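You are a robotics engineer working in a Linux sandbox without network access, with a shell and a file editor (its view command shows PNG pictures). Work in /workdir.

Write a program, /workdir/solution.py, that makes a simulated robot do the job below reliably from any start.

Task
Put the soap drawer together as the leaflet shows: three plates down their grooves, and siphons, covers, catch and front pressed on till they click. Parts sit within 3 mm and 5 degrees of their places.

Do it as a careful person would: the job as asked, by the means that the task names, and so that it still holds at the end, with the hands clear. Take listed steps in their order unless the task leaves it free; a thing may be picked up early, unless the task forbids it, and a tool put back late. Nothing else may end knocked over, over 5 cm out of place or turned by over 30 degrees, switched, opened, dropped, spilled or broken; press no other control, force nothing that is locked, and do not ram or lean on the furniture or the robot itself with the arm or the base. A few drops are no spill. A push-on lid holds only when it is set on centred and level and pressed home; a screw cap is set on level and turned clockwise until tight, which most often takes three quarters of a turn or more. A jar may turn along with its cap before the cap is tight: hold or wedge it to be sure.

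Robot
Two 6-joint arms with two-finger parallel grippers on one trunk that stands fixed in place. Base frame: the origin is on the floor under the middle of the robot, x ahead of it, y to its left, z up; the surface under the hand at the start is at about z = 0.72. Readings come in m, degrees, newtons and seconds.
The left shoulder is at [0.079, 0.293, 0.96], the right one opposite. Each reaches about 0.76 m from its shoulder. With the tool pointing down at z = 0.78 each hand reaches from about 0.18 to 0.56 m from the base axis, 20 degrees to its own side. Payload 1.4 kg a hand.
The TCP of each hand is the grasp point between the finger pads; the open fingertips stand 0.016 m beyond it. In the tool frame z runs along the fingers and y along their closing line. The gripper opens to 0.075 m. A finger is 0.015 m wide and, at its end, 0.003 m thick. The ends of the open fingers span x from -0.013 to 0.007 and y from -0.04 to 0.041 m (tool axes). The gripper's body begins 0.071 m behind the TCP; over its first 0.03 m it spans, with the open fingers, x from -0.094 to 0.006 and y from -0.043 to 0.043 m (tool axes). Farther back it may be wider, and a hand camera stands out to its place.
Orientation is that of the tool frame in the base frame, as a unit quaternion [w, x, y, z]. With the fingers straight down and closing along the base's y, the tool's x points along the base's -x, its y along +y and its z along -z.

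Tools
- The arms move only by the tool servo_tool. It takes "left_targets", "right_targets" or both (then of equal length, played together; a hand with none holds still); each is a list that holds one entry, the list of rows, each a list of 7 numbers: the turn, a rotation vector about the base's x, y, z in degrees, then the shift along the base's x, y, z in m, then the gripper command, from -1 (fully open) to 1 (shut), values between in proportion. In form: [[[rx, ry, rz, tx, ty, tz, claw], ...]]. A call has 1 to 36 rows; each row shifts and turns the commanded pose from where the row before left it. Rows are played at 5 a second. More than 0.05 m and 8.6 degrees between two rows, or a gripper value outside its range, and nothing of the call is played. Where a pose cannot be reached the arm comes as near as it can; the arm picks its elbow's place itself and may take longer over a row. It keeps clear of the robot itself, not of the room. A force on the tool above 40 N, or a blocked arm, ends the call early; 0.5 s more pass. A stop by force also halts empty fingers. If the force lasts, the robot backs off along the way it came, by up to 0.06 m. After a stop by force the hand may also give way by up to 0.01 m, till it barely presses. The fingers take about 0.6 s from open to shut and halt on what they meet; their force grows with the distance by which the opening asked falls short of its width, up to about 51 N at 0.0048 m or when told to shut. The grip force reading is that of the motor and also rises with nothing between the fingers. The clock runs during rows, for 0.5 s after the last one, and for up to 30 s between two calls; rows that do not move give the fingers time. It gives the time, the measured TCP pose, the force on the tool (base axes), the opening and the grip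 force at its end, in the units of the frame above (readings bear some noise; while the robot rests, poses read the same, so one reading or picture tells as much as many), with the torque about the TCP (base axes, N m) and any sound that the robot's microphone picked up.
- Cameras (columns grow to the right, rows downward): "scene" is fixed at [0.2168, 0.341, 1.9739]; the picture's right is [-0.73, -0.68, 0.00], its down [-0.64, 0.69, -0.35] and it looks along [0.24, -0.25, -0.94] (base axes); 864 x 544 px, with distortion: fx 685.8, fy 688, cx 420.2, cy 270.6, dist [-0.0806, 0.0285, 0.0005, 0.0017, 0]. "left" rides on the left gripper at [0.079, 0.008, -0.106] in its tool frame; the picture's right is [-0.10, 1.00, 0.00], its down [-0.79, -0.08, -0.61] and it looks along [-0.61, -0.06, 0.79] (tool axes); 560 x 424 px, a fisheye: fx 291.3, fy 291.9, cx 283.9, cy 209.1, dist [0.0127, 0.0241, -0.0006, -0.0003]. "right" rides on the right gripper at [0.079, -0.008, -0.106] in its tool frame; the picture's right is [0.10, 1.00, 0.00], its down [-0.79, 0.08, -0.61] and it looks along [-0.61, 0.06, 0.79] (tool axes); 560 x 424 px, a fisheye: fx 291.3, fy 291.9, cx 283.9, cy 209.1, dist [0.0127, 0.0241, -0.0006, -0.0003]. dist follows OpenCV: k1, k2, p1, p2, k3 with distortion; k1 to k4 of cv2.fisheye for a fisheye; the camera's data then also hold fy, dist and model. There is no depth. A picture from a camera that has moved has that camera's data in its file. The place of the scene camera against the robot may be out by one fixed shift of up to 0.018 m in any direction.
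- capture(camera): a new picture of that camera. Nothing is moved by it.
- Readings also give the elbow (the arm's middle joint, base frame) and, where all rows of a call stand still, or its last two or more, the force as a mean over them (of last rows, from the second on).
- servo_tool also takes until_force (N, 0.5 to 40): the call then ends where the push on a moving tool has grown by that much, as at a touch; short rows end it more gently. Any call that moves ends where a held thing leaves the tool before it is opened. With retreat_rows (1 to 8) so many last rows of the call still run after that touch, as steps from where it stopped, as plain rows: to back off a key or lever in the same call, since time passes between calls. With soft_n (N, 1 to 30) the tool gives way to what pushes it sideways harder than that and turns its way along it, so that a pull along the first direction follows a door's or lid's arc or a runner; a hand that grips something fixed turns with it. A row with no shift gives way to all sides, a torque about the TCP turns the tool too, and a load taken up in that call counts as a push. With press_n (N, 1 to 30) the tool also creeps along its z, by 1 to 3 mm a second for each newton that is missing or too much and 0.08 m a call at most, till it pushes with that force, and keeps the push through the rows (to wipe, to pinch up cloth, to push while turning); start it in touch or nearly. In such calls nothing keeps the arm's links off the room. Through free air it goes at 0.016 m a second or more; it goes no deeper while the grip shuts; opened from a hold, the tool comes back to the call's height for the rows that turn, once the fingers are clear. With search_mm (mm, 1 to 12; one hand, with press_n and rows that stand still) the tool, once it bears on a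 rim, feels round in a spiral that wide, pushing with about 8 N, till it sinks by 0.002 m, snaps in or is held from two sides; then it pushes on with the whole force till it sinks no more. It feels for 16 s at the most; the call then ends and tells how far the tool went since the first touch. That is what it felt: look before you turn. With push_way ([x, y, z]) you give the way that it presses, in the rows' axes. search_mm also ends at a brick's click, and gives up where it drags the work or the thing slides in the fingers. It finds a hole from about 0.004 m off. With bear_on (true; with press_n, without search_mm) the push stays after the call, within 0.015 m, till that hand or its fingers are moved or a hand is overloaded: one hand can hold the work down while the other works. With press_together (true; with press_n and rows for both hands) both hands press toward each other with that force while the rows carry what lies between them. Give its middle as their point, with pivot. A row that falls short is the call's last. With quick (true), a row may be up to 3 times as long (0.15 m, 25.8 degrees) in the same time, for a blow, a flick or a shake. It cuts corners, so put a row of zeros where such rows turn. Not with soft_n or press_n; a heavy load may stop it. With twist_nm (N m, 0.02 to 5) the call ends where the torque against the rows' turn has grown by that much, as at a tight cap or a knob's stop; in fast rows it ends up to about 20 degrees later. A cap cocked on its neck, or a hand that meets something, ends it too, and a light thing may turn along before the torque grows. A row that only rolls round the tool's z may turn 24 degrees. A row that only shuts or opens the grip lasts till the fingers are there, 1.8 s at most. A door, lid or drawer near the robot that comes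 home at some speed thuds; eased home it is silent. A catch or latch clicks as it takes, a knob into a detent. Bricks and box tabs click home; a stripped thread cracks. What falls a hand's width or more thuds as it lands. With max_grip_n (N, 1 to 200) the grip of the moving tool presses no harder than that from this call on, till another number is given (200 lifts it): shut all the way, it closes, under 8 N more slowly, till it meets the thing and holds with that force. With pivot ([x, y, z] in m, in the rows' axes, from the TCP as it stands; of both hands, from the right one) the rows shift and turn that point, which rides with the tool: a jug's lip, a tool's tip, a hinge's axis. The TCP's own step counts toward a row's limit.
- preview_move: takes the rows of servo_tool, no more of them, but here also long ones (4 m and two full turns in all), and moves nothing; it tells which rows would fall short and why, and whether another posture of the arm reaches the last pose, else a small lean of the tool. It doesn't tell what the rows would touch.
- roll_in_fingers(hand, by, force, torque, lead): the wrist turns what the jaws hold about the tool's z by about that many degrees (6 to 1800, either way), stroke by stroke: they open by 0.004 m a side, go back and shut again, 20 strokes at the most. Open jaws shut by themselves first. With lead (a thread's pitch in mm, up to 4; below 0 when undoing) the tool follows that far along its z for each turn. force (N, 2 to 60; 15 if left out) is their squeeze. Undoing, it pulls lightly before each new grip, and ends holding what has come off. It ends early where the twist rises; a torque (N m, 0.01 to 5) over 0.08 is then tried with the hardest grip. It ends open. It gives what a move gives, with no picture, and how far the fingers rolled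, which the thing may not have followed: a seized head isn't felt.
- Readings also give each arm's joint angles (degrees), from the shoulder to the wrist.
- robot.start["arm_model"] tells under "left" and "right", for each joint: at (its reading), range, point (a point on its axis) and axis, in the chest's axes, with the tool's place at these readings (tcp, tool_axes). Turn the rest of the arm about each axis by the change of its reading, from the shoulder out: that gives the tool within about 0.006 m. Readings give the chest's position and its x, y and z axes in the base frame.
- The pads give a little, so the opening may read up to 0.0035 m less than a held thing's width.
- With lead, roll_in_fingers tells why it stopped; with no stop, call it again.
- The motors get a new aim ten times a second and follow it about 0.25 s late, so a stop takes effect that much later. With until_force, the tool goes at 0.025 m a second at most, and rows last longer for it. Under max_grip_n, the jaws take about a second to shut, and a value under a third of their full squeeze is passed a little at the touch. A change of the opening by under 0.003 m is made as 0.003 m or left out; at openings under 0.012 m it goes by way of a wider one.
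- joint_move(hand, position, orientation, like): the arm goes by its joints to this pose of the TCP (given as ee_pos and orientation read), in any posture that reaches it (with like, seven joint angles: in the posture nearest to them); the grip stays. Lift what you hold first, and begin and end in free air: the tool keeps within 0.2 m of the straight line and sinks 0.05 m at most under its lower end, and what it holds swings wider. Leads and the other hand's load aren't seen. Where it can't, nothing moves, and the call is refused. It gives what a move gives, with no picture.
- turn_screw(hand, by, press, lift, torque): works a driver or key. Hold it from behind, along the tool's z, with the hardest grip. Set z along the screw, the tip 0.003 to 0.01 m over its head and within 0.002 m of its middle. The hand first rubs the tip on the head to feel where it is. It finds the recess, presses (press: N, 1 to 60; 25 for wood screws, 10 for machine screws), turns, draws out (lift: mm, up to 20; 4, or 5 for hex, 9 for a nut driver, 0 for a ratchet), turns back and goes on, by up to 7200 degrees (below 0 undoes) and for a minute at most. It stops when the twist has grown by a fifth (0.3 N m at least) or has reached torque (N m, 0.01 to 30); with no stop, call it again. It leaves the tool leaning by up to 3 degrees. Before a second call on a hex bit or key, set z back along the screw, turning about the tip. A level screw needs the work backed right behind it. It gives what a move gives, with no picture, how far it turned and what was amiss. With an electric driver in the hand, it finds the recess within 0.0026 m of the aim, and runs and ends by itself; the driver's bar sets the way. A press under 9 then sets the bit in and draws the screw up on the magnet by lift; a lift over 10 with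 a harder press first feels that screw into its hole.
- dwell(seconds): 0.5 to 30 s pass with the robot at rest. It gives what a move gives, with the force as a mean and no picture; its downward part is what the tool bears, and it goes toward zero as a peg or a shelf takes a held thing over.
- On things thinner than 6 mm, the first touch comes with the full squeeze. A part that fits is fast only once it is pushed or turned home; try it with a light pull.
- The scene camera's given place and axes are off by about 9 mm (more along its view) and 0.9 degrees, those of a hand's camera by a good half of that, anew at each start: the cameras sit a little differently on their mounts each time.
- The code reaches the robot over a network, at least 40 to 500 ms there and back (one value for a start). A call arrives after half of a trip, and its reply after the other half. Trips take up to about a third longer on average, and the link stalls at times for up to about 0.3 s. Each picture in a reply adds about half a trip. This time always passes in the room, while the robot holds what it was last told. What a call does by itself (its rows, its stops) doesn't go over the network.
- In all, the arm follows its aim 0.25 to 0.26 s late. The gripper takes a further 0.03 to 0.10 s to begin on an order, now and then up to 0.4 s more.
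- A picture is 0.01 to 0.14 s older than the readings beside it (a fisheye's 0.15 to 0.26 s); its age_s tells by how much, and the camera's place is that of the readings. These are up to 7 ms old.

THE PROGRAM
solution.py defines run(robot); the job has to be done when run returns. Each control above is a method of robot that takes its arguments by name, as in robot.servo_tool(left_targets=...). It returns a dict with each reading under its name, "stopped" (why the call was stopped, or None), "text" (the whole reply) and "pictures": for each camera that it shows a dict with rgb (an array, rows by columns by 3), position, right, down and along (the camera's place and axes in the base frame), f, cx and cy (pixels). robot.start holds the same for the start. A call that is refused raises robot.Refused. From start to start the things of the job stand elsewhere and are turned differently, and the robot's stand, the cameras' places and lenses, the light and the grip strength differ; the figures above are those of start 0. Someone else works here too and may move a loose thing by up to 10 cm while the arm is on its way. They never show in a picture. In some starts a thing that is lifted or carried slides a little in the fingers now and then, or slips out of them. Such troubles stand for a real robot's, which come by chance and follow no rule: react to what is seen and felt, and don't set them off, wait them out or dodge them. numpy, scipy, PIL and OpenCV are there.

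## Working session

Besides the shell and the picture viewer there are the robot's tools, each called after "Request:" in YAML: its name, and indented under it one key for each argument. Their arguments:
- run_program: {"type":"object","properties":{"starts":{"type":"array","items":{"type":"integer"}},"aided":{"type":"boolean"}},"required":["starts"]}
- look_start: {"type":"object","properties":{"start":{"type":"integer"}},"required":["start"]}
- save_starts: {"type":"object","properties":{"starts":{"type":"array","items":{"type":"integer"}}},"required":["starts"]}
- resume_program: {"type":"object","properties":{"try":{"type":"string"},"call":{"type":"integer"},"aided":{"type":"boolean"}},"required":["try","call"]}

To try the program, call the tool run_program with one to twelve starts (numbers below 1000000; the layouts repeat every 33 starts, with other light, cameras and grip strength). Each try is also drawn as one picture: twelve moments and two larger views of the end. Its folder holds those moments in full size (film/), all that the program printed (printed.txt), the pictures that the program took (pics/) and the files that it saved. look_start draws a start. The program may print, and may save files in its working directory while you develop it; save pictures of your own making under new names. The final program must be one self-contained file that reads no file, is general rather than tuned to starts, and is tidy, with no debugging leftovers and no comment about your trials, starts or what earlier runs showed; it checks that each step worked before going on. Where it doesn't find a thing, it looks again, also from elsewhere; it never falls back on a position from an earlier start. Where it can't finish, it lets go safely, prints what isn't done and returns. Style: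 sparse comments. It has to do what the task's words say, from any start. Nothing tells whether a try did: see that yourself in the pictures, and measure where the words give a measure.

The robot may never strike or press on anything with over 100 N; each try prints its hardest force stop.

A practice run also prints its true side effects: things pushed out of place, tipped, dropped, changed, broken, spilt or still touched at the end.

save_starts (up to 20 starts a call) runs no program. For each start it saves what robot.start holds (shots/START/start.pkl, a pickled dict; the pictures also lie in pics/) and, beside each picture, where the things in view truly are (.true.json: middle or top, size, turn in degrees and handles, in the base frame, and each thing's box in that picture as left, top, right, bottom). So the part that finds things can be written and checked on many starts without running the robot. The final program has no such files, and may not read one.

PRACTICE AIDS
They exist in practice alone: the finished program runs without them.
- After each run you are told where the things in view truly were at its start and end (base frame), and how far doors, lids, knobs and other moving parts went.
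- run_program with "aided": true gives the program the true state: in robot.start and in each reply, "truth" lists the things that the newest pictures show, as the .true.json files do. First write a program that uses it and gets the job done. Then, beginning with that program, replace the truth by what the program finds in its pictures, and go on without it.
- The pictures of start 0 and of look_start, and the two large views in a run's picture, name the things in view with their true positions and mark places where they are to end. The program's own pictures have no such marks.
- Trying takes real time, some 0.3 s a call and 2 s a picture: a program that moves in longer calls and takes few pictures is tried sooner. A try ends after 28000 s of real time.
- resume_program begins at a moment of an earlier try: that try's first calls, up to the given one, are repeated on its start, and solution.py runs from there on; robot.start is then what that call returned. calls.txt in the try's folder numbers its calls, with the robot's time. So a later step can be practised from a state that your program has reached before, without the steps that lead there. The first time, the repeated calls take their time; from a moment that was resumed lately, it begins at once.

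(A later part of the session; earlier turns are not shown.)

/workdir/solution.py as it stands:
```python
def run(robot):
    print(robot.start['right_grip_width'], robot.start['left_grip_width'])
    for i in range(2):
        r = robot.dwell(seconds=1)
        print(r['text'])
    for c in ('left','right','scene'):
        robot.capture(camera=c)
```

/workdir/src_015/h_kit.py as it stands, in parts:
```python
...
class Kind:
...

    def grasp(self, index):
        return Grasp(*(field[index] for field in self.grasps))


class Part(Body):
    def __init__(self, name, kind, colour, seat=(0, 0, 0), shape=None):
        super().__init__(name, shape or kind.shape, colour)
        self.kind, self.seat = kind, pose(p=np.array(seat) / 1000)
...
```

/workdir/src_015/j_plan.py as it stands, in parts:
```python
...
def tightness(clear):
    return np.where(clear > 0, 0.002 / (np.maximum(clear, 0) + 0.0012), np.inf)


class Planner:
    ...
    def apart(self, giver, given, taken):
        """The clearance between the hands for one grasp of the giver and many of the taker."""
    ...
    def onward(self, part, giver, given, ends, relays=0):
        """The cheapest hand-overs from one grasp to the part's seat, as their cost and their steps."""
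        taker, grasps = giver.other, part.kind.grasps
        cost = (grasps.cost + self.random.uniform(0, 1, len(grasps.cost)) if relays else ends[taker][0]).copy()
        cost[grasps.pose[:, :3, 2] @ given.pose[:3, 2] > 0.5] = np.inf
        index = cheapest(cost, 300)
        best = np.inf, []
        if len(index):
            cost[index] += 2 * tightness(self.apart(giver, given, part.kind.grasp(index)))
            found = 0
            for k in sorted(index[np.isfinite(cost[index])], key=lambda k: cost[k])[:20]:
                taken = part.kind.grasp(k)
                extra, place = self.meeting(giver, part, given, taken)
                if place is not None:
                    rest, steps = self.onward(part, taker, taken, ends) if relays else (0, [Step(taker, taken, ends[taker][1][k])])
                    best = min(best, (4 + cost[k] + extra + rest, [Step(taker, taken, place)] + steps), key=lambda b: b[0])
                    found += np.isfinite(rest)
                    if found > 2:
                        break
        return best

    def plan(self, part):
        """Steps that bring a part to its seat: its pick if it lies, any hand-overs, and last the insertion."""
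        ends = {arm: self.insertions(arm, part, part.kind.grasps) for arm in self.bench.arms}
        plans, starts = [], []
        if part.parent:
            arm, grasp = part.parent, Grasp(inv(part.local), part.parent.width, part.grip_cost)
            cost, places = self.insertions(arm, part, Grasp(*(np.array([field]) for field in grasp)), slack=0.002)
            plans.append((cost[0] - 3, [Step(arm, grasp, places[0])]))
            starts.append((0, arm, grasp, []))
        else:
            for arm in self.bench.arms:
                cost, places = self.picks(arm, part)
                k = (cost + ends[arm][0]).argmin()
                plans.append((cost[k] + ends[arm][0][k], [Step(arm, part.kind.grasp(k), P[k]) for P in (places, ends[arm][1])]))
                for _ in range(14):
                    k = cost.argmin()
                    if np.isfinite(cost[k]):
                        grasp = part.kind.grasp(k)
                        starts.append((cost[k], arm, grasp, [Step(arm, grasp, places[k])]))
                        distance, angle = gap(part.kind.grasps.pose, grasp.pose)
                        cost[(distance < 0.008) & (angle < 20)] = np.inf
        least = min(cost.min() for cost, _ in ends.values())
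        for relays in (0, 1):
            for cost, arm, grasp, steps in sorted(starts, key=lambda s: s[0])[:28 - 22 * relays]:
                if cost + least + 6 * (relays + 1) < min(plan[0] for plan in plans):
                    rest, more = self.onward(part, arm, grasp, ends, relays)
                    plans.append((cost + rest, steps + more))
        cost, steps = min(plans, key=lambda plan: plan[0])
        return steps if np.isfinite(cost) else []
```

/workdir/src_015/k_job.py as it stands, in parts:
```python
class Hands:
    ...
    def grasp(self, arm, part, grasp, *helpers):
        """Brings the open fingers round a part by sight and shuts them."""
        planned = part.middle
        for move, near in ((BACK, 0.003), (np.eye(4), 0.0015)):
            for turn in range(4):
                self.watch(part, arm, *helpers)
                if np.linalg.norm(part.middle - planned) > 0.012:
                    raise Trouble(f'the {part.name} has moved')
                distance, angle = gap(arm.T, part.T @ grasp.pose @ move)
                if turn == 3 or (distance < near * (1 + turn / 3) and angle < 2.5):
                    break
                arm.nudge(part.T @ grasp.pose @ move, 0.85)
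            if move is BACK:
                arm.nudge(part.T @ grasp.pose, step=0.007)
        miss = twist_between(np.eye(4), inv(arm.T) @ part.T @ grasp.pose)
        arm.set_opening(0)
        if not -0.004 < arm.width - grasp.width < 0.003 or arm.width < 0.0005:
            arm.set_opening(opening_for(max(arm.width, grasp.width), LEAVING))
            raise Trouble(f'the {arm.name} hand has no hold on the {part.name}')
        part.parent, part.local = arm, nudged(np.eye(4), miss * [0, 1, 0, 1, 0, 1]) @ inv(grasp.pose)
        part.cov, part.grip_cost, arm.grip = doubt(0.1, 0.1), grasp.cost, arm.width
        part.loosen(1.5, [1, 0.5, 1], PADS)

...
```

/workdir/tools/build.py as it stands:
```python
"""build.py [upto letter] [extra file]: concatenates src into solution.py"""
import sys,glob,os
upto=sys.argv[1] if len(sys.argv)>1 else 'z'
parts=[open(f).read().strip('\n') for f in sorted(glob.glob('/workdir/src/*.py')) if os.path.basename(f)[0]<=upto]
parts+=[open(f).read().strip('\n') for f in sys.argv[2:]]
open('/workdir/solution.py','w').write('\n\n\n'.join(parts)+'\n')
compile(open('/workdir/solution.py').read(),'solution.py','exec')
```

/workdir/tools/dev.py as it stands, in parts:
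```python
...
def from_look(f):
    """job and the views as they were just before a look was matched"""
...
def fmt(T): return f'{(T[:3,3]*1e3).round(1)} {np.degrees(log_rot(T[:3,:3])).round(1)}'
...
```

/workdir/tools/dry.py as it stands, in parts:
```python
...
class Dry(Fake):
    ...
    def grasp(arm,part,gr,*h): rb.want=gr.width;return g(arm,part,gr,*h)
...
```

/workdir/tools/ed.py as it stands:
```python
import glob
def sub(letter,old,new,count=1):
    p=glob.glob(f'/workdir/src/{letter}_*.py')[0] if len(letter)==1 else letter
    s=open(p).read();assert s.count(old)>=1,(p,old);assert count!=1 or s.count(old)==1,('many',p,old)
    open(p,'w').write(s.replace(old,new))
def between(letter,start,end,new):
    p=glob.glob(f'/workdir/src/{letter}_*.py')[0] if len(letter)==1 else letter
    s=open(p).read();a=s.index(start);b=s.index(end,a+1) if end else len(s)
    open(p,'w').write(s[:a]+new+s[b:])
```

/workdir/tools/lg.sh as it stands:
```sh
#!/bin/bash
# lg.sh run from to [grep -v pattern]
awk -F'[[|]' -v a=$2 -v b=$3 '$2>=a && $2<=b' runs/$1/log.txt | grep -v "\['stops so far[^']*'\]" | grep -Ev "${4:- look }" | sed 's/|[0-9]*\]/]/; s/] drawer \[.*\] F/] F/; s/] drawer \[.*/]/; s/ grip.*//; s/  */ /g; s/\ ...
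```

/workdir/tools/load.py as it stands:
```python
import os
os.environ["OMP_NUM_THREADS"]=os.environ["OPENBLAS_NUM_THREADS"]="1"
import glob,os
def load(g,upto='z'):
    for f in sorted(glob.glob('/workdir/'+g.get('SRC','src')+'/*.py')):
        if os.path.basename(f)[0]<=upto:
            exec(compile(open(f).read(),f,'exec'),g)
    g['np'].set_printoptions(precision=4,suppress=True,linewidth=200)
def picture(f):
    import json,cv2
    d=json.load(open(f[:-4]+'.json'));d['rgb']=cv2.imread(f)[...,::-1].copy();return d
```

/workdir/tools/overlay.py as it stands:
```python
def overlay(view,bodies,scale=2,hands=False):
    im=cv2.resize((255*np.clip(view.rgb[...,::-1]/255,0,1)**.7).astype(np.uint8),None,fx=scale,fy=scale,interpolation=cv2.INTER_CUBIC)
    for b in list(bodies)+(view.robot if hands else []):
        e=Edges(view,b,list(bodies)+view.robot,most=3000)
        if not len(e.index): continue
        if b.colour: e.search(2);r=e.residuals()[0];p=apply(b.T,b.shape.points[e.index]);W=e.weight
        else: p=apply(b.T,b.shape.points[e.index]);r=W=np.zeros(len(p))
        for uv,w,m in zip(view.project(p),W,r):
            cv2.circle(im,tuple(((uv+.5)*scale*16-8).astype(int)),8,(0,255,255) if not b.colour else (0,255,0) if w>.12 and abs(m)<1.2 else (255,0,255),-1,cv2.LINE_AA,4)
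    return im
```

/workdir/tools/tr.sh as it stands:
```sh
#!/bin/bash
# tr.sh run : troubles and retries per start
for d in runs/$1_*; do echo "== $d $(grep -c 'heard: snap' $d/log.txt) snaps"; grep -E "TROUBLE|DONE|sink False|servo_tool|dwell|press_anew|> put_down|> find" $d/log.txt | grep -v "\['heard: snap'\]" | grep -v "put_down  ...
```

```bash
cd /workdir && python3 tools/build.py z exp/dbg.py; ls runs/016_start11/pics runs/016_start11/film; cd tools; python3 - <<'EOF'
import cv2,glob,numpy as np
ims=[]
for c in ('left','right'):
    f=sorted(glob.glob(f'/workdir/runs/016_start11/pics/*_{c}.png'))[-1]
    im=cv2.imread(f);im=(255*(im/255)**.5).astype(np.uint8)
    ims.append(cv2.resize(im[110:300,185:375],None,fx=4,fy=4,interpolation=cv2.INTER_CUBIC))
cv2.imwrite('/workdir/tmp/a.png',np.hstack(ims))
EOF
```

```text
runs/016_start11/film:
00_0s.png
01_37s.png
02_80s.png
03_119s.png
04_175s.png
05_252s.png
06_314s.png
07_446s.png
08_623s.png
09_773s.png
10_904s.png
11_954s.png

runs/016_start11/pics:
659_left.json
659_left.png
660_right.json
660_right.png
661_scene.json
661_scene.png
```

View /workdir/tmp/a.png

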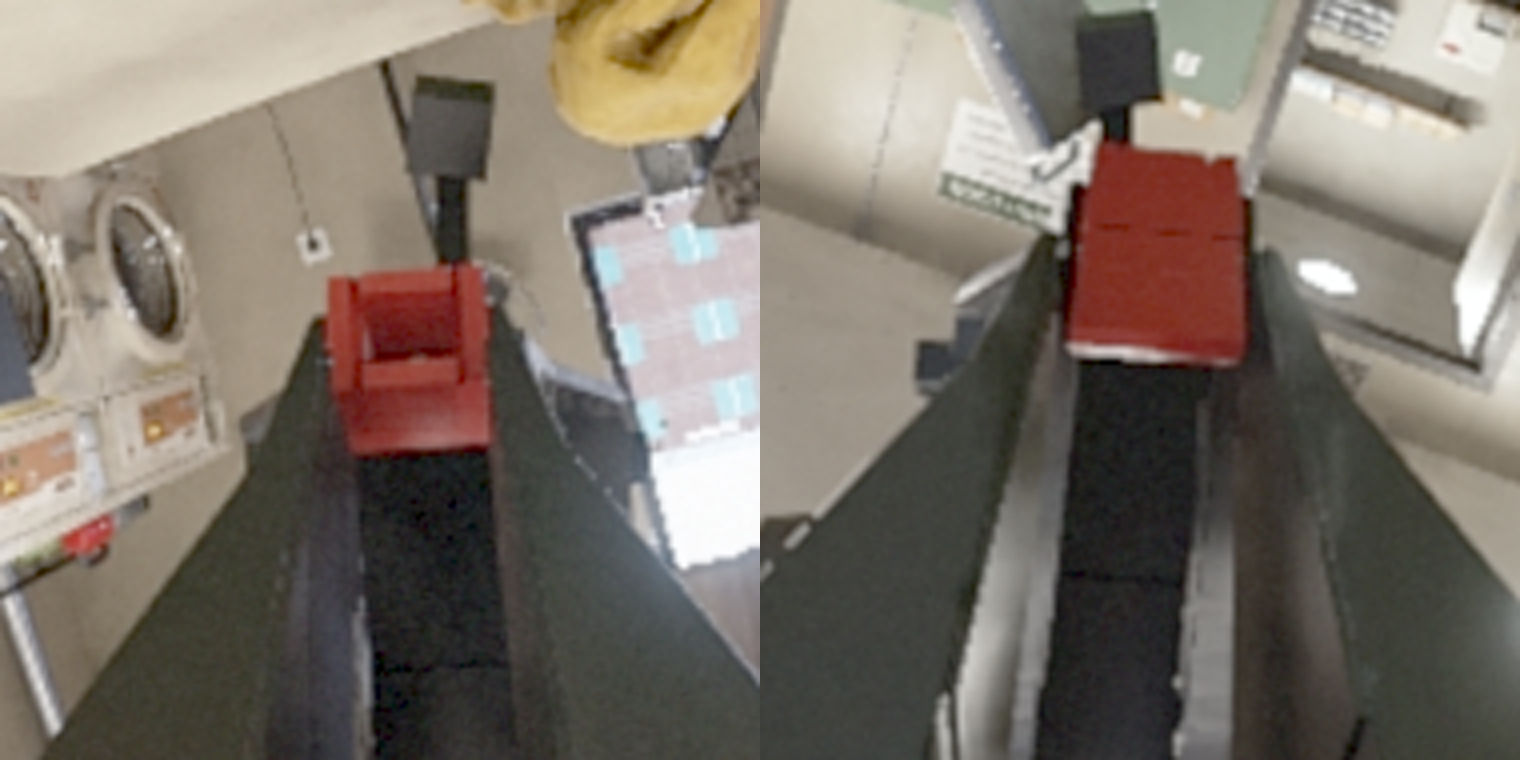

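```bash
cd /workdir && grep -h "set_opening [a-z]* 0.0" runs/01[45]_*/log.txt | awk '{printf "%d\n",$6+0.5}' | sort -n | uniq -c | tr '\n' ';' | sed 's/  */ /g'; echo; W=230 tools/lg.sh 015_start22 335 372 'look|contest' ; echo; W=230 tools/lg.sh 015_start43 595 625 'look|contest'; echo;  W=200 tools/lg.sh 015_start7 36 75 'contest'
```

```text
 30 4; 13 9; 7 10; 3 14; 7 15; 88 16; 21 18; 1 21; 4 23; 2 24; 5 25; 54 27; 35 58; 5 67; 3 68;
[338] offset [-0.1 -0.4 25.] [-0. 0.2 0.] F[-0.1 -0.1 1.2]
[342] offset [-0.2 -0.1 13.9] [0.2 -0.3 0.] F[0. 0. 1.6]
[346] offset [-0.4 0.3 13.7] [-0.1 0.1 0.] F[-2.4 0.9 0.8]
[346] sink True
[347] set_opening left 23.7 -> 23.8
[351] offset [-0.1 0.1 1.4] [0.1 -0.2 0.]
[351] > press_anew front siphon
[351] > rest right
[353] set_opening left 33.0 -> 32.5
[354] set_opening right 75.0 -> 74.9
[355] servo_tool ['right hand out of reach, approached as far as the arm can: row 29 (row 29: the arm would meet the other arm; short by 0.01 m and 2.0 degrees)']
[355] TROUBLE the right arm was stopped on its way
[355] > recover
[356] offset [-0.1 -0.1 1.4] [0.2 0.2 -0.]
[356] > press_anew front siphon
[356] set_opening left 33.0 -> 32.5
[357] set_opening right 75.0 -> 74.9

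[599] set_opening right 0.0 -> 67.4
[602] plan left w10 at[0. 2.1 67.7] z[0.78, -0.54, -0.33] xz0.45 room11 | left w10 at[0. 2.1 67.7] z[0.26, -0.02, -0.97] xz-0.26 room38
[602] > hand_over teal front
[606] set_opening left 26.0 -> 26.2
[606] TROUBLE the left hand has no clear way to the teal front
[606] > recover
[606] plan left w10 at[0. 2.1 67.7] z[0.7, -0.47, -0.53] xz0.42 room16 | left w10 at[0. 2.1 67.7] z[0.26, -0.02, -0.97] xz-0.26 room38
[606] > hand_over teal front
[609] set_opening left 26.0 -> 26.2
[623] set_opening left 0.0 -> 9.2
[624] set_opening right 75.0 -> 75.0

[38] look right moved [0.7 0.6 0.5] [0.4 -0. -0.4] boar:0.89/140 draw:0.93/505 0.2s
[38] > rest right
[39] locate orange lint comb [559.7 -112.9 728.3] [-0.3 -0.3 -1.8]
[39] locate grey divider [501.7 -168.2 728.4] [0.3 -2.5 -1.3]
[39] locate blue liquid gate [504.5 -56.8 728.1] [-0.1 -2.4 -1.5]
[39] locate back siphon [617.1 214. 735.9] [34.6 76.1 -39.9]
[39] locate front siphon [450.3 492.5 740.7] [91.3 64. -67.2]
[39] locate yellow cover [482.9 317.1 727.7] [0.4 0. -1.5]
[39] locate pink cover [480.4 229.1 728.6] [-2.1 0.3 -1.5]
[39] locate red catch [477.5 385.6 728.8] [0.2 -0.9 -2.5]
[39] locate teal front [442.1 -110.1 728.3] [0. -0.4 -1.4]
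[39] > move_drawer
[39] removal right w58 at[-10.5 -37. 43.3] z[0.5, -0.01, -0.87] xz-0.50 room21 | right w58 at[-10.5 -37. 43.3] z[-0.02, 0.5, -0.87] xz-0.50 room58[305.8 -5.1 720.] [0. 0. 92.5]
[39] > pick drawer
[40] set_opening right 74.0 -> 75.0
[44] look right moved [-1.6 1.4 0.5] [-0.2 -0. 0.3] boar:0.78/73 draw:0.91/660 comb:0.65/154 gate:0.92/121 siph:0.74/47 cove:0.93/83 fron:0.97/34 0.4s
[47] look right moved [-0.6 -0.2 -0.2] [-0. 0.2 0.] boar:0.69/54 draw:0.85/544 comb:0.73/102 gate:0.76/119 fron:0.94/16 0.3s
[48] set_opening right 0.0 -> 57.8
[49] servo_tool ['stopped in row 5 (right hand): the held thing left the tool; the commanded pose is now the measured one']
[49] TROUBLE the drawer has slipped out
[49] > recover
[50] > find
[50] > rest left
[50] > rest right
[52] locate drawer [528.6 87.8 727.6] [0.1 0.3 -1.9]
[52] > move_drawer
[52] removal right w58 at[-10.5 -37. 43.3] z[0.5, -0.02, -0.87] xz-0.50 room27 | right w58 at[-10.5 -37. 43.3] z[0.05, 0.5, -0.87] xz-0.50 room57[315.9 -0.3 720.] [0. 0. 84.5]
[52] > pick drawer
[53] set_opening right 74.0 -> 74.5
[56] look right moved [0.9 0.1 0.6] [-0. -0.1 -0.] boar:0.81/74 draw:0.90/638 comb:0.67/135 divi:0.86/21 gate:0.93/120 siph:0.83/58 cove:0.95/78 fron:0.96/45 0.3s
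[59] look right moved [0. 0.5 0.7] [0.1 0. 0.] boar:0.71/52 draw:0.84/541 comb:0.76/96 gate:0.85/134 fron:0.97/38 0.3s
[60] set_opening right 0.0 -> 57.8
[63] look right moved [-0.6 -0.7 -1.6] [-0.1 0.1 -0.1] boar:0.73/56 draw:0.82/536 comb:0.69/142 gate:0.93/120 fron:0.97/34 0.3s
[63] > put_down drawer
[66] look right moved [0.1 -1.5 -0.6] [-0.8 0.2 0.3] boar:0.84/80 draw:0.87/534 gate:0.87/30 siph:0.91/127 siph:0.77/100 cove:0.72/109 cove:0.68/81 catc:0.73/91 fron:0.91/104 0.3s
[71] set_opening right 65.8 -> 65.8
[74] look right moved [-0.4 -0.1 0.] [-0.1 0.1 -0.1] boar:0.71/110 draw:0.91/654 siph:0.94/124 siph:0.67/99 cove:0.73/150 cove:0.67/99 catc:0.93/87 fron:0.96/115 0.3s
[74] > inspect orange lint comb
[74] plan right w28 at[-3.1 0. 64.4] z[0.39, -0.01, -0.92] xz-0.39 room43 | right w28 at[-3.1 0. 64.4] z[0.04, 0.38, -0.92] xz-0.38 room65
[74] > pick orange lint comb
[75] set_opening right 43.6 -> 43.7
```

```bash
cd /workdir/tools && export OMP_NUM_THREADS=1 && PYTHONPATH=. python3 - <<'EOF'
from ed import *
sub('h','''    def grasp(self, index):
        return Grasp(*(field[index] for field in self.grasps))
''','''    def grasp(self, index):
        return Grasp(*(field[index] for field in self.grasps))

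    def like(self, grasp, reach):
        distance, angle = gap(self.grasps.pose, grasp.pose)
        return (distance < reach) & (angle < 20)
''')
sub('j','''                        distance, angle = gap(part.kind.grasps.pose, grasp.pose)
                        cost[(distance < 0.008) & (angle < 20)] = np.inf
''','''                        cost[part.kind.like(grasp, 0.008)] = np.inf
''')
sub('j','''            cost[index] += 2 * tightness(self.apart(giver, given, part.kind.grasp(index)))
''','''            clear = self.apart(giver, given, part.kind.grasp(index))
            cost[index] += 2 * tightness(clear) + 900 * np.maximum(0, 0.006 - clear)
''')
sub('k','''        if not -0.004 < arm.width - grasp.width < 0.003 or arm.width < 0.0005:
''','''        if not -0.004 < arm.width - grasp.width < 0.0018 or arm.width < 0.0005:
            part.kind.grasps.cost[part.kind.like(grasp, 0.003)] += 0.7
''')
EOF
cat dry.py; cat > t1.py <<'EOF'
from dev import *
for f in ('015_start11/ov/0569','015_start11/ov/0583','015_start22/ov/0544'):
    job,arms,V=from_look(f'/workdir/runs/{f}.pkl');p=job.parts[7]
    for r in range(2):
        t=time.time();S=job.planner.plan(p)
        print(f,p.parent and p.parent.name,[(s.arm.name,round(s.grasp.width*1e3),fmt(s.grasp.pose)) for s in S],round(time.time()-t))
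        G=([Grasp(inv(p.local),p.parent.width,0)] if p.parent else [])+[s.grasp for s in S[:-1]]
        print('   gap',[(job.planner.apart(job.arms[0],a,Grasp(*(np.array([x]) for x in b)))*1e3).round(1) for a,b in zip(G,G[1:])])
EOF
python3 t1.py | sed 's/  */ /g'
```

```text
"""dry run of the motion planning on a layout: perfect robot, no pictures"""
from dev import *
import traceback
class Dry(Fake):
    def __init__(s,start):
        s.start=start;s.st={k:v for k,v in start.items() if k.startswith(('left','right'))};s.want=0;s.rows=0;s.calls=0
    def reply(s): s.calls+=1;return dict(s.st,stopped=None,text='')
    def dwell(s,seconds): return s.reply()
    def servo_tool(s,**k):
        for n in ('left','right'):
            for r in k.get(n+'_targets',[[]])[0]:
                assert np.linalg.norm(r[:3])<8.6 and np.linalg.norm(r[3:6])<.05,r
                w,x,y,z=s.st[n+'_orientation'];x,y,z,w=(Rotation.from_rotvec(np.radians(r[:3]))*Rotation.from_quat([x,y,z,w])).as_quat()
                s.st[n+'_orientation']=[w,x,y,z];s.st[n+'_ee_pos']=np.array(s.st[n+'_ee_pos'])+r[3:6];s.rows+=1
                o=(1-r[6])/2*WIDE
                if o>0: s.st[n+'_grip_width']=o;s.st[n+'_shut']=False
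                elif not s.st.get(n+'_shut'): s.st[n+'_grip_width']=s.want;s.st[n+'_shut']=True
        return s.reply()
def layout(n,seed=0):
    rng=np.random.default_rng(n+100*seed)
    st=pickle.load(open(f'/workdir/shots/{n}/start.pkl','rb'));rb=Dry(st);job=Job(rb);B=job.bench
    T={(t['name'],tuple(t['centre'])):t for f in glob.glob(f'/workdir/shots/{n}/pics/*.true.json') for t in json.load(open(f))['things']}.values()
    c=[t for t in T if 'comb' in t['name']][0]['centre'];o=np.array([c[0]+.015,c[1]+.205,.728]);B.board.local=pose(p=o);B.drawer.local=pose(p=o+[-.045,0,0])
    nominal=[(-15,-205),(-72,-262),(-72,-150),(-10,140),(-10,202),(-103,223),(-103,135),(-110,292),(-133,-205)];T=list(T)
    for p,(x,y) in zip(job.parts,nominal):
        p.local=pose(p=o+[x/1e3,y/1e3,0]);ts=[t for t in T if p.name.split()[-1] in t['name'] and p.colour in t['name']]
        if ts:
            t=ts[0];T.remove(t)
            if t['tilt']>20:
                Rs=[R for R in p.kind.rests if abs(np.degrees(np.arccos(R[2,2]))-t['tilt'])<8] or p.kind.rests[1:]
                R=Rs[rng.integers(len(Rs))];R=rot(EZ,rng.uniform(0,360) if p.shape is not FRONT else t['yaw']+90)@R
                m=np.array(t['centre']);m[2]=B.level(m)-((p.shape.corners-p.shape.middle)@R[2]).min();p.local=pose(R,m-R@p.shape.middle)
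    def look(*arms,at=None):
        job.looks+=len(arms);vs=[]
        for a in arms: v=View(st['pictures'][a.name]);v.local=a.T@a.camera;vs.append(v)
        return vs,[]
    job.looks=0;job.drawer.astray=False;B.look=look;B.search=lambda p,*a:(1,p.T)
    g=job.grasp
    def grasp(arm,part,gr,*h): rb.want=gr.width;return g(arm,part,gr,*h)
    job.grasp=grasp
    def press(arm,part): part.clicked=True
    job.press=press
    return job,rb
def gtxt(s):
    T=s.place@s.grasp.pose
    return f"{s.arm.name[0]}{s.grasp.width*1e3:.0f}/{np.degrees(np.arccos(-T[2,2])):.0f}"
if __name__=='__main__':
    for n in map(int,sys.argv[1:]):
        job,rb=layout(n%33,n//33);t=time.time();out=[]
        for name in ('pick','hand_over','insert'):
            def wrapped(part,step,f=getattr(job,name),name=name): out.append((part.name.split()[-1][:3]+':' if name=='pick' else '')+gtxt(step));f(part,step)
            setattr(job,name,wrapped)
        try:
            for a in job.arms: job.rest(a)
            home=job.drawer.T;job.tend_drawer()
            for p in job.parts: job.assemble(p)
            job.move_drawer([home])
            for a in job.arms: job.rest(a)
        except Trouble as e: out.append('TROUBLE '+str(e)+' '+'>'.join(f.name for f in traceback.extract_tb(e.__traceback__)[1:] if f.name!='wrapped'))
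        print(n,' '.join(out),f'| {rb.rows} rows {rb.calls} calls {job.looks} pics {time.time()-t:.0f}s',flush=True)
015_start11/ov/0569 None [('left', 19, '[12.1 0. -0. ] [ 79.6 -0. -161.4]'), ('right', 19, '[-3.5 0. 35.4] [ 0. 172.5 0. ]'), ('right', 19, '[-3.5 0. 35.4] [ 0. 172.5 0. ]')] 1
 gap [array([4.8])]
015_start11/ov/0569 None [('left', 19, '[12.1 0. -0. ] [ 79.6 -0. -161.4]'), ('right', 19, '[-6.4 0. 34.6] [ 0. 157.5 0. ]'), ('right', 19, '[-6.4 0. 34.6] [ 0. 157.5 0. ]')] 1
 gap [array([5.1])]
015_start11/ov/0583 left [('right', 19, '[-5. 0. 35.1] [ 0. 165. 0.]'), ('right', 19, '[-5. 0. 35.1] [ 0. 165. 0.]')] 1
 gap [array([5.2])]
015_start11/ov/0583 left [('right', 19, '[-5. 0. 35.1] [ 0. 165. 0.]'), ('right', 19, '[-5. 0. 35.1] [ 0. 165. 0.]')] 0
 gap [array([5.2])]
015_start22/ov/0544 left [('right', 19, '[-5. 0. 35.1] [ 0. 165. 0.]'), ('right', 19, '[-5. 0. 35.1] [ 0. 165. 0.]')] 1
 gap [array([2.5])]
015_start22/ov/0544 left [('right', 19, '[-6.4 0. 34.6] [ 0. 157.5 0. ]'), ('right', 19, '[-6.4 0. 34.6] [ 0. 157.5 0. ]')] 1
 gap [array([3.])]
```

```bash
cd /workdir && python3 tools/build.py z exp/dbg.py && cd tools && OMP_NUM_THREADS=1 python3 dry.py 11 22; df -h /workdir | tail -1; du -sh ../runs
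```

```text
11 dra:r58/38 com:r28/23 r28/23 div:r28/8 r28/8 gat:r28/23 r28/23 sip:r17/38 l17/52 l17/15 sip:l17/4 r17/67 r17/8 cov:l5/8 l5/8 cov:l5/8 l5/8 cat:l15/23 r19/48 r19/0 fro:r68/17 l10/36 l10/8 dra:r58/38 | 1995 rows 218 calls 195 pics 27s
22 dra:r58/23 com:r28/23 r28/22 div:r28/8 r28/8 gat:r28/8 r28/8 sip:l17/30 l17/53 sip:l17/10 r17/49 r17/15 cov:l5/8 l5/8 cov:l5/8 l5/8 cat:l19/0 r19/70 r19/0 fro:r10/0 r10/0 dra:r58/30 | 1907 rows 204 calls 181 pics 23s
/dev/vda        252G  8.8G   73G  11% /
7.2G	../runs
```

Request:
run_program:
  starts: [16,50,18,20,21,23,25,26,27,28]

```text
start 16: the program ran to its end; ended at 1009 s after 715 calls; force stops 0; side effects: none; picture: runs/017_start16/film.png
truly, at the start (base frame, m): blue liquid gate middle [0.507, -0.05, 0.76], turned -90.0 degrees; grey divider middle [0.507, -0.162, 0.76], turned -90.0 degrees; orange lint comb middle [0.565, -0.105, 0.76], turned -90.0 degrees; blue siphon cap middle [0.645, 0.266, 0.74], turned -27.0 degrees; pink well cover middle [0.477, 0.235, 0.74], turned -90.0 degrees; blue siphon cap middle [0.383, 0.407, 0.734], turned 75.0 degrees; yellow well cover middle [0.477, 0.323, 0.74], turned -90.0 degrees; red stop catch middle [0.47, 0.392, 0.743], turned -90.0 degrees; teal drawer front middle [0.444, -0.105, 0.762], turned -90.0 degrees; white soap drawer middle [0.542, 0.1, 0.753], turned -90.0 degrees; green work board middle [0.58, 0.1, 0.731], turned -90.0 degrees; yellow t-shirt middle [0.566, -0.382, 0.752], its own corners (two of the hem, then the upper outer ends) [[0.57, -0.461, 0.721], [0.562, -0.389, 0.721], [0.664, -0.333, 0.721], [0.489, -0.437, 0.721]], the middle of its top edge [0.588, -0.298, 0.725], 20% lying open
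truly, at the end (base frame, m): blue liquid gate middle [0.501, 0.129, 0.763], turned -89.0 degrees; grey divider middle [0.553, 0.129, 0.763], turned -89.0 degrees; orange lint comb middle [0.605, 0.129, 0.763], turned -89.0 degrees; blue siphon cap middle [0.602, 0.065, 0.763], turned -40.0 degrees; pink well cover middle [0.489, 0.064, 0.783], turned -90.0 degrees; blue siphon cap middle [0.509, 0.064, 0.763], turned -73.0 degrees; yellow well cover middle [0.582, 0.065, 0.783], turned -89.0 degrees; red stop catch middle [0.641, 0.129, 0.78], turned -88.0 degrees; teal drawer front middle [0.426, 0.1, 0.762], turned -89.0 degrees; yellow t-shirt middle [0.566, -0.382, 0.752], its own corners (two of the hem, then the upper outer ends) [[0.57, -0.461, 0.721], [0.562, -0.389, 0.721], [0.664, -0.333, 0.721], [0.489, -0.437, 0.721]], the middle of its top edge [0.588, -0.298, 0.725], 20% lying open
The soap drawer is put together.

start 50: the program ran to its end; ended at 1076 s after 636 calls; force stops 0; side effects: none; picture: runs/017_start50/film.png
truly, at the start (base frame, m): blue liquid gate middle [0.507, -0.05, 0.76], turned -90.0 degrees; grey divider middle [0.507, -0.162, 0.76], turned -90.0 degrees; orange lint comb middle [0.565, -0.105, 0.76], turned -90.0 degrees; blue siphon cap middle [0.57, 0.24, 0.756], turned -90.0 degrees; pink well cover middle [0.477, 0.235, 0.74], turned -90.0 degrees; blue siphon cap middle [0.354, 0.366, 0.732], turned 16.0 degrees; yellow well cover middle [0.477, 0.323, 0.74], turned -90.0 degrees; red stop catch middle [0.47, 0.392, 0.743], turned -90.0 degrees; teal drawer front middle [0.444, -0.105, 0.762], turned -90.0 degrees; white soap drawer middle [0.542, 0.1, 0.753], turned -90.0 degrees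; green work board middle [0.58, 0.1, 0.731], turned -90.0 degrees; yellow t-shirt middle [0.566, -0.382, 0.752], its own corners (two of the hem, then the upper outer ends) [[0.57, -0.461, 0.721], [0.562, -0.389, 0.721], [0.664, -0.333, 0.721], [0.489, -0.437, 0.721]], the middle of its top edge [0.588, -0.298, 0.725], 20% lying open
truly, at the end (base frame, m): blue liquid gate middle [0.502, 0.128, 0.763], turned -90.0 degrees; grey divider middle [0.554, 0.127, 0.763], turned -90.0 degrees; orange lint comb middle [0.606, 0.127, 0.763], turned -90.0 degrees; blue siphon cap middle [0.603, 0.062, 0.763], turned 142.0 degrees; pink well cover middle [0.49, 0.063, 0.783], turned -90.0 degrees; blue siphon cap middle [0.51, 0.063, 0.763], turned -61.0 degrees; yellow well cover middle [0.583, 0.063, 0.783], turned -90.0 degrees; red stop catch middle [0.642, 0.126, 0.78], turned -90.0 degrees; teal drawer front middle [0.426, 0.1, 0.762], turned -90.0 degrees; yellow t-shirt middle [0.566, -0.382, 0.752], its own corners (two of the hem, then the upper outer ends) [[0.57, -0.461, 0.721], [0.562, -0.389, 0.721], [0.664, -0.333, 0.721], [0.489, -0.437, 0.721]], the middle of its top edge [0.588, -0.298, 0.725], 20% lying open
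The soap drawer is put together.

start 18: the program ran to its end; ended at 907 s after 628 calls; force stops 0; side effects: none; picture: runs/017_start18/film.png
truly, at the start (base frame, m): blue liquid gate middle [0.507, -0.1, 0.76], turned -90.0 degrees; grey divider middle [0.507, -0.212, 0.76], turned -90.0 degrees; orange lint comb middle [0.565, -0.155, 0.76], turned -90.0 degrees; blue siphon cap middle [0.636, 0.239, 0.74], turned -103.0 degrees; pink well cover middle [0.477, 0.185, 0.74], turned -90.0 degrees; blue siphon cap middle [0.502, 0.42, 0.734], turned -107.0 degrees; yellow well cover middle [0.477, 0.273, 0.74], turned -90.0 degrees; red stop catch middle [0.47, 0.342, 0.743], turned -90.0 degrees; teal drawer front middle [0.444, -0.155, 0.762], turned -90.0 degrees; white soap drawer middle [0.541, 0.05, 0.753], turned -90.0 degrees; yellow t-shirt middle [0.566, -0.432, 0.752], its own corners (two of the hem, then the upper outer ends) [[0.57, -0.511, 0.721], [0.562, -0.439, 0.721], [0.664, -0.383, 0.721], [0.489, -0.487, 0.721]], the middle of its top edge [0.589, -0.348, 0.725], 20% lying open; green work board middle [0.58, 0.05, 0.731], turned -90.0 degrees
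truly, at the end (base frame, m): blue liquid gate middle [0.502, 0.076, 0.763], turned -90.0 degrees; grey divider middle [0.553, 0.076, 0.763], turned -90.0 degrees; orange lint comb middle [0.605, 0.076, 0.763], turned -90.0 degrees; blue siphon cap middle [0.602, 0.012, 0.763], turned 28.0 degrees; pink well cover middle [0.489, 0.011, 0.783], turned -90.0 degrees; blue siphon cap middle [0.509, 0.011, 0.763], turned -172.0 degrees; yellow well cover middle [0.582, 0.012, 0.783], turned -90.0 degrees; red stop catch middle [0.641, 0.076, 0.78], turned -89.0 degrees; teal drawer front middle [0.425, 0.048, 0.762], turned -90.0 degrees; yellow t-shirt middle [0.566, -0.432, 0.752], its own corners (two of the hem, then the upper outer ends) [[0.57, -0.511, 0.721], [0.562, -0.439, 0.721], [0.664, -0.383, 0.721], [0.489, -0.487, 0.721]], the middle of its top edge [0.589, -0.348, 0.725], 20% lying open
The soap drawer is put together.

start 20: the program ran to its end; ended at 984 s after 649 calls; force stops 0; side effects: none; picture: runs/017_start20/film.png
truly, at the start (base frame, m): blue liquid gate middle [0.507, -0.1, 0.76], turned -90.0 degrees; grey divider middle [0.507, -0.212, 0.76], turned -90.0 degrees; orange lint comb middle [0.565, -0.155, 0.76], turned -90.0 degrees; blue siphon cap middle [0.57, 0.19, 0.756], turned -90.0 degrees; pink well cover middle [0.477, 0.185, 0.74], turned -90.0 degrees; blue siphon cap middle [0.465, 0.401, 0.733], turned 132.0 degrees; yellow well cover middle [0.477, 0.273, 0.74], turned -90.0 degrees; red stop catch middle [0.47, 0.342, 0.743], turned -90.0 degrees; teal drawer front middle [0.444, -0.155, 0.762], turned -90.0 degrees; yellow t-shirt middle [0.566, -0.432, 0.752], its own corners (two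 of the hem, then the upper outer ends) [[0.57, -0.511, 0.721], [0.562, -0.439, 0.721], [0.664, -0.383, 0.721], [0.489, -0.487, 0.721]], the middle of its top edge [0.588, -0.348, 0.725], 20% lying open
truly, at the end (base frame, m): blue liquid gate middle [0.499, 0.076, 0.763], turned -90.0 degrees; grey divider middle [0.551, 0.076, 0.763], turned -90.0 degrees; orange lint comb middle [0.603, 0.076, 0.763], turned -90.0 degrees; blue siphon cap middle [0.6, 0.011, 0.763], turned 152.0 degrees; pink well cover middle [0.487, 0.011, 0.783], turned -90.0 degrees; blue siphon cap middle [0.507, 0.011, 0.763], turned -45.0 degrees; yellow well cover middle [0.58, 0.011, 0.783], turned -90.0 degrees; red stop catch middle [0.639, 0.075, 0.78], turned -89.0 degrees; teal drawer front middle [0.424, 0.048, 0.762], turned -90.0 degrees; yellow t-shirt middle [0.566, -0.432, 0.752], its own corners (two of the hem, then the upper outer ends) [[0.57, -0.511, 0.721], [0.562, -0.439, 0.721], [0.664, -0.383, 0.721], [0.489, -0.487, 0.721]], the middle of its top edge [0.588, -0.348, 0.725], 20% lying open
The soap drawer is put together.

start 21: the program ran to its end; ended at 1081 s after 668 calls; force stops 0; side effects: none; picture: runs/017_start21/film.png
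truly, at the start (base frame, m): blue liquid gate middle [0.507, -0.1, 0.76], turned -90.0 degrees; grey divider middle [0.507, -0.212, 0.76], turned -90.0 degrees; orange lint comb middle [0.565, -0.155, 0.76], turned -90.0 degrees; blue siphon cap middle [0.659, 0.268, 0.74], turned 139.0 degrees; pink well cover middle [0.477, 0.185, 0.74], turned -90.0 degrees; blue siphon cap middle [0.385, 0.38, 0.734], turned -24.0 degrees; yellow well cover middle [0.477, 0.273, 0.74], turned -90.0 degrees; red stop catch middle [0.47, 0.342, 0.743], turned -90.0 degrees; teal drawer front middle [0.444, -0.155, 0.762], turned -90.0 degrees; white soap drawer middle [0.542, 0.05, 0.753], turned -90.0 degrees; green work board middle [0.58, 0.05, 0.731], turned -90.0 degrees; yellow t-shirt middle [0.566, -0.432, 0.752], its own corners (two of the hem, then the upper outer ends) [[0.57, -0.511, 0.721], [0.562, -0.439, 0.721], [0.664, -0.383, 0.721], [0.489, -0.487, 0.721]], the middle of its top edge [0.588, -0.348, 0.725], 20% lying open
truly, at the end (base frame, m): blue liquid gate middle [0.501, 0.074, 0.763], turned -90.0 degrees; grey divider middle [0.552, 0.074, 0.763], turned -90.0 degrees; orange lint comb middle [0.604, 0.073, 0.763], turned -90.0 degrees; blue siphon cap middle [0.601, 0.009, 0.763], turned -167.0 degrees; pink well cover middle [0.488, 0.009, 0.783], turned -90.0 degrees; blue siphon cap middle [0.508, 0.009, 0.763], turned -61.0 degrees; yellow well cover middle [0.581, 0.009, 0.783], turned -90.0 degrees; red stop catch middle [0.64, 0.073, 0.78], turned -90.0 degrees; teal drawer front middle [0.424, 0.046, 0.762], turned -90.0 degrees; yellow t-shirt middle [0.566, -0.432, 0.752], its own corners (two of the hem, then the upper outer ends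) [[0.57, -0.511, 0.721], [0.562, -0.439, 0.721], [0.664, -0.383, 0.721], [0.489, -0.487, 0.721]], the middle of its top edge [0.588, -0.348, 0.725], 20% lying open
The soap drawer is put together.

start 23: the program ran to its end; ended at 952 s after 658 calls; force stops 0; side effects: none; picture: runs/017_start23/film.png
truly, at the start (base frame, m): blue liquid gate middle [0.507, -0.15, 0.76], turned -90.0 degrees; grey divider middle [0.507, -0.262, 0.76], turned -90.0 degrees; orange lint comb middle [0.565, -0.205, 0.76], turned -90.0 degrees; blue siphon cap middle [0.631, 0.192, 0.74], turned 80.0 degrees; pink well cover middle [0.477, 0.135, 0.74], turned -90.0 degrees; blue siphon cap middle [0.394, 0.342, 0.734], turned 6.0 degrees; yellow well cover middle [0.477, 0.223, 0.74], turned -90.0 degrees; red stop catch middle [0.488, 0.298, 0.735], turned -123.0 degrees; teal drawer front middle [0.444, -0.205, 0.762], turned -90.0 degrees; yellow t-shirt middle [0.566, -0.482, 0.752], its own corners (two of the hem, then the upper outer ends) [[0.57, -0.561, 0.721], [0.562, -0.489, 0.721], [0.664, -0.433, 0.721], [0.489, -0.537, 0.721]], the middle of its top edge [0.588, -0.398, 0.725], 20% lying open
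truly, at the end (base frame, m): blue liquid gate middle [0.501, 0.029, 0.763], turned -90.0 degrees; grey divider middle [0.553, 0.028, 0.763], turned -90.0 degrees; orange lint comb middle [0.605, 0.029, 0.763], turned -90.0 degrees; blue siphon cap middle [0.602, -0.036, 0.763], turned -9.0 degrees; pink well cover middle [0.489, -0.036, 0.783], turned -90.0 degrees; blue siphon cap middle [0.509, -0.036, 0.763], turned 165.0 degrees; yellow well cover middle [0.582, -0.036, 0.783], turned -89.0 degrees; red stop catch middle [0.641, 0.028, 0.78], turned -90.0 degrees; teal drawer front middle [0.425, 0.001, 0.762], turned -90.0 degrees; yellow t-shirt middle [0.566, -0.482, 0.752], its own corners (two of the hem, then the upper outer ends) [[0.57, -0.561, 0.721], [0.562, -0.489, 0.721], [0.664, -0.433, 0.721], [0.489, -0.537, 0.721]], the middle of its top edge [0.588, -0.398, 0.725], 20% lying open
The soap drawer is put together.

start 25: the program ran to its end; ended at 1169 s after 746 calls; force stops 0; side effects: none; picture: runs/017_start25/film.png
truly, at the start (base frame, m): blue liquid gate middle [0.507, -0.05, 0.76], turned -90.0 degrees; grey divider middle [0.507, -0.162, 0.76], turned -90.0 degrees; orange lint comb middle [0.565, -0.105, 0.76], turned -90.0 degrees; blue siphon cap middle [0.617, 0.201, 0.74], turned 30.0 degrees; pink well cover middle [0.477, 0.235, 0.74], turned -90.0 degrees; blue siphon cap middle [0.355, 0.308, 0.734], turned 164.0 degrees; yellow well cover middle [0.477, 0.323, 0.74], turned -90.0 degrees; red stop catch middle [0.47, 0.392, 0.743], turned -90.0 degrees; teal drawer front middle [0.444, -0.105, 0.762], turned -90.0 degrees; white soap drawer middle [0.542, 0.1, 0.753], turned -90.0 degrees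; yellow t-shirt middle [0.566, -0.382, 0.752], its own corners (two of the hem, then the upper outer ends) [[0.57, -0.461, 0.721], [0.562, -0.389, 0.721], [0.664, -0.333, 0.721], [0.489, -0.437, 0.721]], the middle of its top edge [0.588, -0.298, 0.725], 20% lying open; green work board middle [0.58, 0.1, 0.731], turned -90.0 degrees
truly, at the end (base frame, m): blue liquid gate middle [0.499, 0.127, 0.763], turned -90.0 degrees; grey divider middle [0.551, 0.128, 0.763], turned -90.0 degrees; orange lint comb middle [0.604, 0.128, 0.763], turned -90.0 degrees; blue siphon cap middle [0.6, 0.063, 0.763], turned -18.0 degrees; pink well cover middle [0.487, 0.063, 0.783], turned -90.0 degrees; blue siphon cap middle [0.507, 0.063, 0.763], turned -46.0 degrees; yellow well cover middle [0.58, 0.063, 0.783], turned -90.0 degrees; red stop catch middle [0.639, 0.127, 0.78], turned -89.0 degrees; teal drawer front middle [0.423, 0.099, 0.762], turned -90.0 degrees; yellow t-shirt middle [0.566, -0.382, 0.752], its own corners (two of the hem, then the upper outer ends) [[0.57, -0.461, 0.721], [0.562, -0.389, 0.721], [0.664, -0.333, 0.721], [0.489, -0.437, 0.721]], the middle of its top edge [0.588, -0.298, 0.725], 20% lying open
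The soap drawer is put together.

start 26: the program ran to its end; ended at 1159 s after 698 calls; force stops 0; side effects: none; picture: runs/017_start26/film.png
truly, at the start (base frame, m): blue liquid gate middle [0.507, -0.05, 0.76], turned -90.0 degrees; grey divider middle [0.507, -0.162, 0.76], turned -90.0 degrees; orange lint comb middle [0.565, -0.105, 0.76], turned -90.0 degrees; blue siphon cap middle [0.625, 0.232, 0.74], turned -78.0 degrees; pink well cover middle [0.477, 0.235, 0.74], turned -90.0 degrees; blue siphon cap middle [0.377, 0.329, 0.734], turned 52.0 degrees; yellow well cover middle [0.477, 0.323, 0.74], turned -90.0 degrees; red stop catch middle [0.47, 0.392, 0.743], turned -90.0 degrees; teal drawer front middle [0.431, -0.107, 0.739], turned -118.0 degrees; yellow t-shirt middle [0.566, -0.382, 0.752], its own corners (two of the hem, then the upper outer ends) [[0.57, -0.461, 0.721], [0.562, -0.389, 0.721], [0.664, -0.333, 0.721], [0.489, -0.437, 0.721]], the middle of its top edge [0.588, -0.298, 0.725], 20% lying open
truly, at the end (base frame, m): blue liquid gate middle [0.499, 0.129, 0.763], turned -90.0 degrees; grey divider middle [0.552, 0.129, 0.763], turned -90.0 degrees; orange lint comb middle [0.603, 0.129, 0.763], turned -90.0 degrees; blue siphon cap middle [0.6, 0.065, 0.763], turned -27.0 degrees; pink well cover middle [0.487, 0.064, 0.783], turned -90.0 degrees; blue siphon cap middle [0.507, 0.064, 0.763], turned 169.0 degrees; yellow well cover middle [0.58, 0.065, 0.783], turned -90.0 degrees; red stop catch middle [0.639, 0.129, 0.78], turned -90.0 degrees; teal drawer front middle [0.423, 0.101, 0.762], turned -90.0 degrees; yellow t-shirt middle [0.566, -0.382, 0.752], its own corners (two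 of the hem, then the upper outer ends) [[0.57, -0.461, 0.721], [0.562, -0.389, 0.721], [0.664, -0.333, 0.721], [0.489, -0.437, 0.721]], the middle of its top edge [0.588, -0.298, 0.725], 20% lying open
The soap drawer is put together.

start 27: the program ran to its end; ended at 940 s after 651 calls; force stops 0; side effects: none; picture: runs/017_start27/film.png
truly, at the start (base frame, m): blue liquid gate middle [0.507, -0.1, 0.76], turned -90.0 degrees; grey divider middle [0.507, -0.212, 0.76], turned -90.0 degrees; orange lint comb middle [0.565, -0.155, 0.76], turned -90.0 degrees; blue siphon cap middle [0.646, 0.16, 0.74], turned -166.0 degrees; pink well cover middle [0.477, 0.185, 0.74], turned -90.0 degrees; blue siphon cap middle [0.383, 0.361, 0.734], turned -113.0 degrees; yellow well cover middle [0.477, 0.273, 0.74], turned -90.0 degrees; red stop catch middle [0.47, 0.342, 0.743], turned -90.0 degrees; teal drawer front middle [0.444, -0.155, 0.762], turned -90.0 degrees; white soap drawer middle [0.542, 0.05, 0.753], turned -90.0 degrees; green work board middle [0.58, 0.05, 0.731], turned -90.0 degrees
truly, at the end (base frame, m): blue liquid gate middle [0.501, 0.076, 0.763], turned -90.0 degrees; grey divider middle [0.553, 0.076, 0.763], turned -90.0 degrees; orange lint comb middle [0.605, 0.076, 0.763], turned -90.0 degrees; blue siphon cap middle [0.602, 0.012, 0.763], turned 174.0 degrees; pink well cover middle [0.489, 0.012, 0.783], turned -90.0 degrees; blue siphon cap middle [0.509, 0.012, 0.763], turned -56.0 degrees; yellow well cover middle [0.582, 0.012, 0.783], turned -90.0 degrees; red stop catch middle [0.642, 0.076, 0.78], turned -89.0 degrees; teal drawer front middle [0.425, 0.049, 0.762], turned -90.0 degrees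; yellow t-shirt middle [0.566, -0.432, 0.752], its own corners (two of the hem, then the upper outer ends) [[0.57, -0.511, 0.721], [0.562, -0.439, 0.721], [0.664, -0.383, 0.721], [0.489, -0.487, 0.721]], the middle of its top edge [0.588, -0.348, 0.725], 20% lying open
The soap drawer is put together.

start 28: the program ran to its end; ended at 960 s after 705 calls; force stops 0; side effects: none; picture: runs/017_start28/film.png
truly, at the start (base frame, m): blue liquid gate middle [0.507, -0.05, 0.76], turned -90.0 degrees; grey divider middle [0.507, -0.162, 0.76], turned -90.0 degrees; orange lint comb middle [0.565, -0.105, 0.76], turned -90.0 degrees; blue siphon cap middle [0.66, 0.212, 0.74], turned 176.0 degrees; pink well cover middle [0.477, 0.235, 0.74], turned -90.0 degrees; blue siphon cap middle [0.55, 0.442, 0.734], turned 59.0 degrees; yellow well cover middle [0.477, 0.323, 0.74], turned -90.0 degrees; red stop catch middle [0.47, 0.392, 0.743], turned -90.0 degrees; teal drawer front middle [0.444, -0.105, 0.762], turned -90.0 degrees; white soap drawer middle [0.542, 0.1, 0.753], turned -90.0 degrees; green work board middle [0.58, 0.1, 0.731], turned -90.0 degrees; yellow t-shirt middle [0.566, -0.382, 0.752], its own corners (two of the hem, then the upper outer ends) [[0.57, -0.461, 0.721], [0.562, -0.389, 0.721], [0.664, -0.333, 0.721], [0.489, -0.437, 0.721]], the middle of its top edge [0.588, -0.298, 0.725], 20% lying open
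truly, at the end (base frame, m): blue liquid gate middle [0.499, 0.129, 0.763], turned -90.0 degrees; grey divider middle [0.551, 0.129, 0.763], turned -90.0 degrees; orange lint comb middle [0.603, 0.129, 0.763], turned -90.0 degrees; blue siphon cap middle [0.6, 0.064, 0.763], turned -36.0 degrees; pink well cover middle [0.487, 0.064, 0.783], turned -89.0 degrees; blue siphon cap middle [0.507, 0.064, 0.763], turned 20.0 degrees; yellow well cover middle [0.58, 0.064, 0.783], turned -90.0 degrees; red stop catch middle [0.639, 0.129, 0.78], turned -90.0 degrees; teal drawer front middle [0.423, 0.1, 0.762], turned -89.0 degrees; yellow t-shirt middle [0.566, -0.382, 0.752], its own corners (two of the hem, then the upper outer ends) [[0.57, -0.461, 0.721], [0.562, -0.389, 0.721], [0.664, -0.333, 0.721], [0.489, -0.437, 0.721]], the middle of its top edge [0.588, -0.298, 0.725], 20% lying open
The soap drawer is put together.
```

```bash
cd /workdir; cp -r src src_017; tools/tr.sh 017; for d in runs/017_*; do echo -n "$(grep -c 'heard: snap' $d/log.txt) "; done; grep -h "heard" runs/017_*/log.txt | sed 's/.*heard/heard/' | sort | uniq -c
```

```text
== runs/017_start16 6 snaps
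[276] > press_anew back siphon
[373] > press_anew front siphon
[623] > press_anew teal front
[670] TROUBLE the drawer is not where it should be
[671] > find
[679] TROUBLE the drawer is not where it should be
[680] > find
== runs/017_start18 6 snaps
[258] > press_anew back siphon
[363] > press_anew front siphon
== runs/017_start20 6 snaps
[262] > press_anew back siphon
[375] > press_anew front siphon
== runs/017_start21 6 snaps
  [273] sink False x1 
[298] > press_anew back siphon
[399] > press_anew front siphon
== runs/017_start23 6 snaps
[207] servo_tool ["left hand out of reach, approached as far as the arm can: row 1 (row 1: the arm can't take that pose from this posture; short by 0.
[210] servo_tool ["left hand out of reach, approached as far as the arm can: row 2 (row 2: the arm can't take that pose from this posture; short by 0.
[213] servo_tool ["left hand out of reach, approached as far as the arm can: row 2 (row 2: the arm can't take that pose from this posture; short by 0.
[246] > press_anew back siphon
[350] > press_anew front siphon
[563] > press_anew red catch
== runs/017_start25 6 snaps
  [125] sink False x1 orange lint
[314] > press_anew back siphon
[434] > press_anew front siphon
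== runs/017_start26 6 snaps
[157] > find
[273] > press_anew back siphon
[374] > press_anew front siphon
[643] > press_anew teal front
== runs/017_start27 6 snaps
[293] > press_anew back siphon
[390] > press_anew front siphon
== runs/017_start28 6 snaps
[73] > find
[297] > press_anew back siphon
[410] > press_anew front siphon
[701] servo_tool ["right hand out of reach, approached as far as the arm can: row 1 (row 1: the arm can't take that pose from this posture; short by 0
== runs/017_start50 6 snaps
[261] > press_anew back siphon
[305] servo_tool ['stopped in row 13 (left hand): the held thing left the tool; the commanded pose is now the measured one']
[305] TROUBLE the left arm was stopped on its way
[306] > find
[353] > press_anew front siphon
6 6 6 6 6 6 6 6 6 6      60 heard: snap']
```

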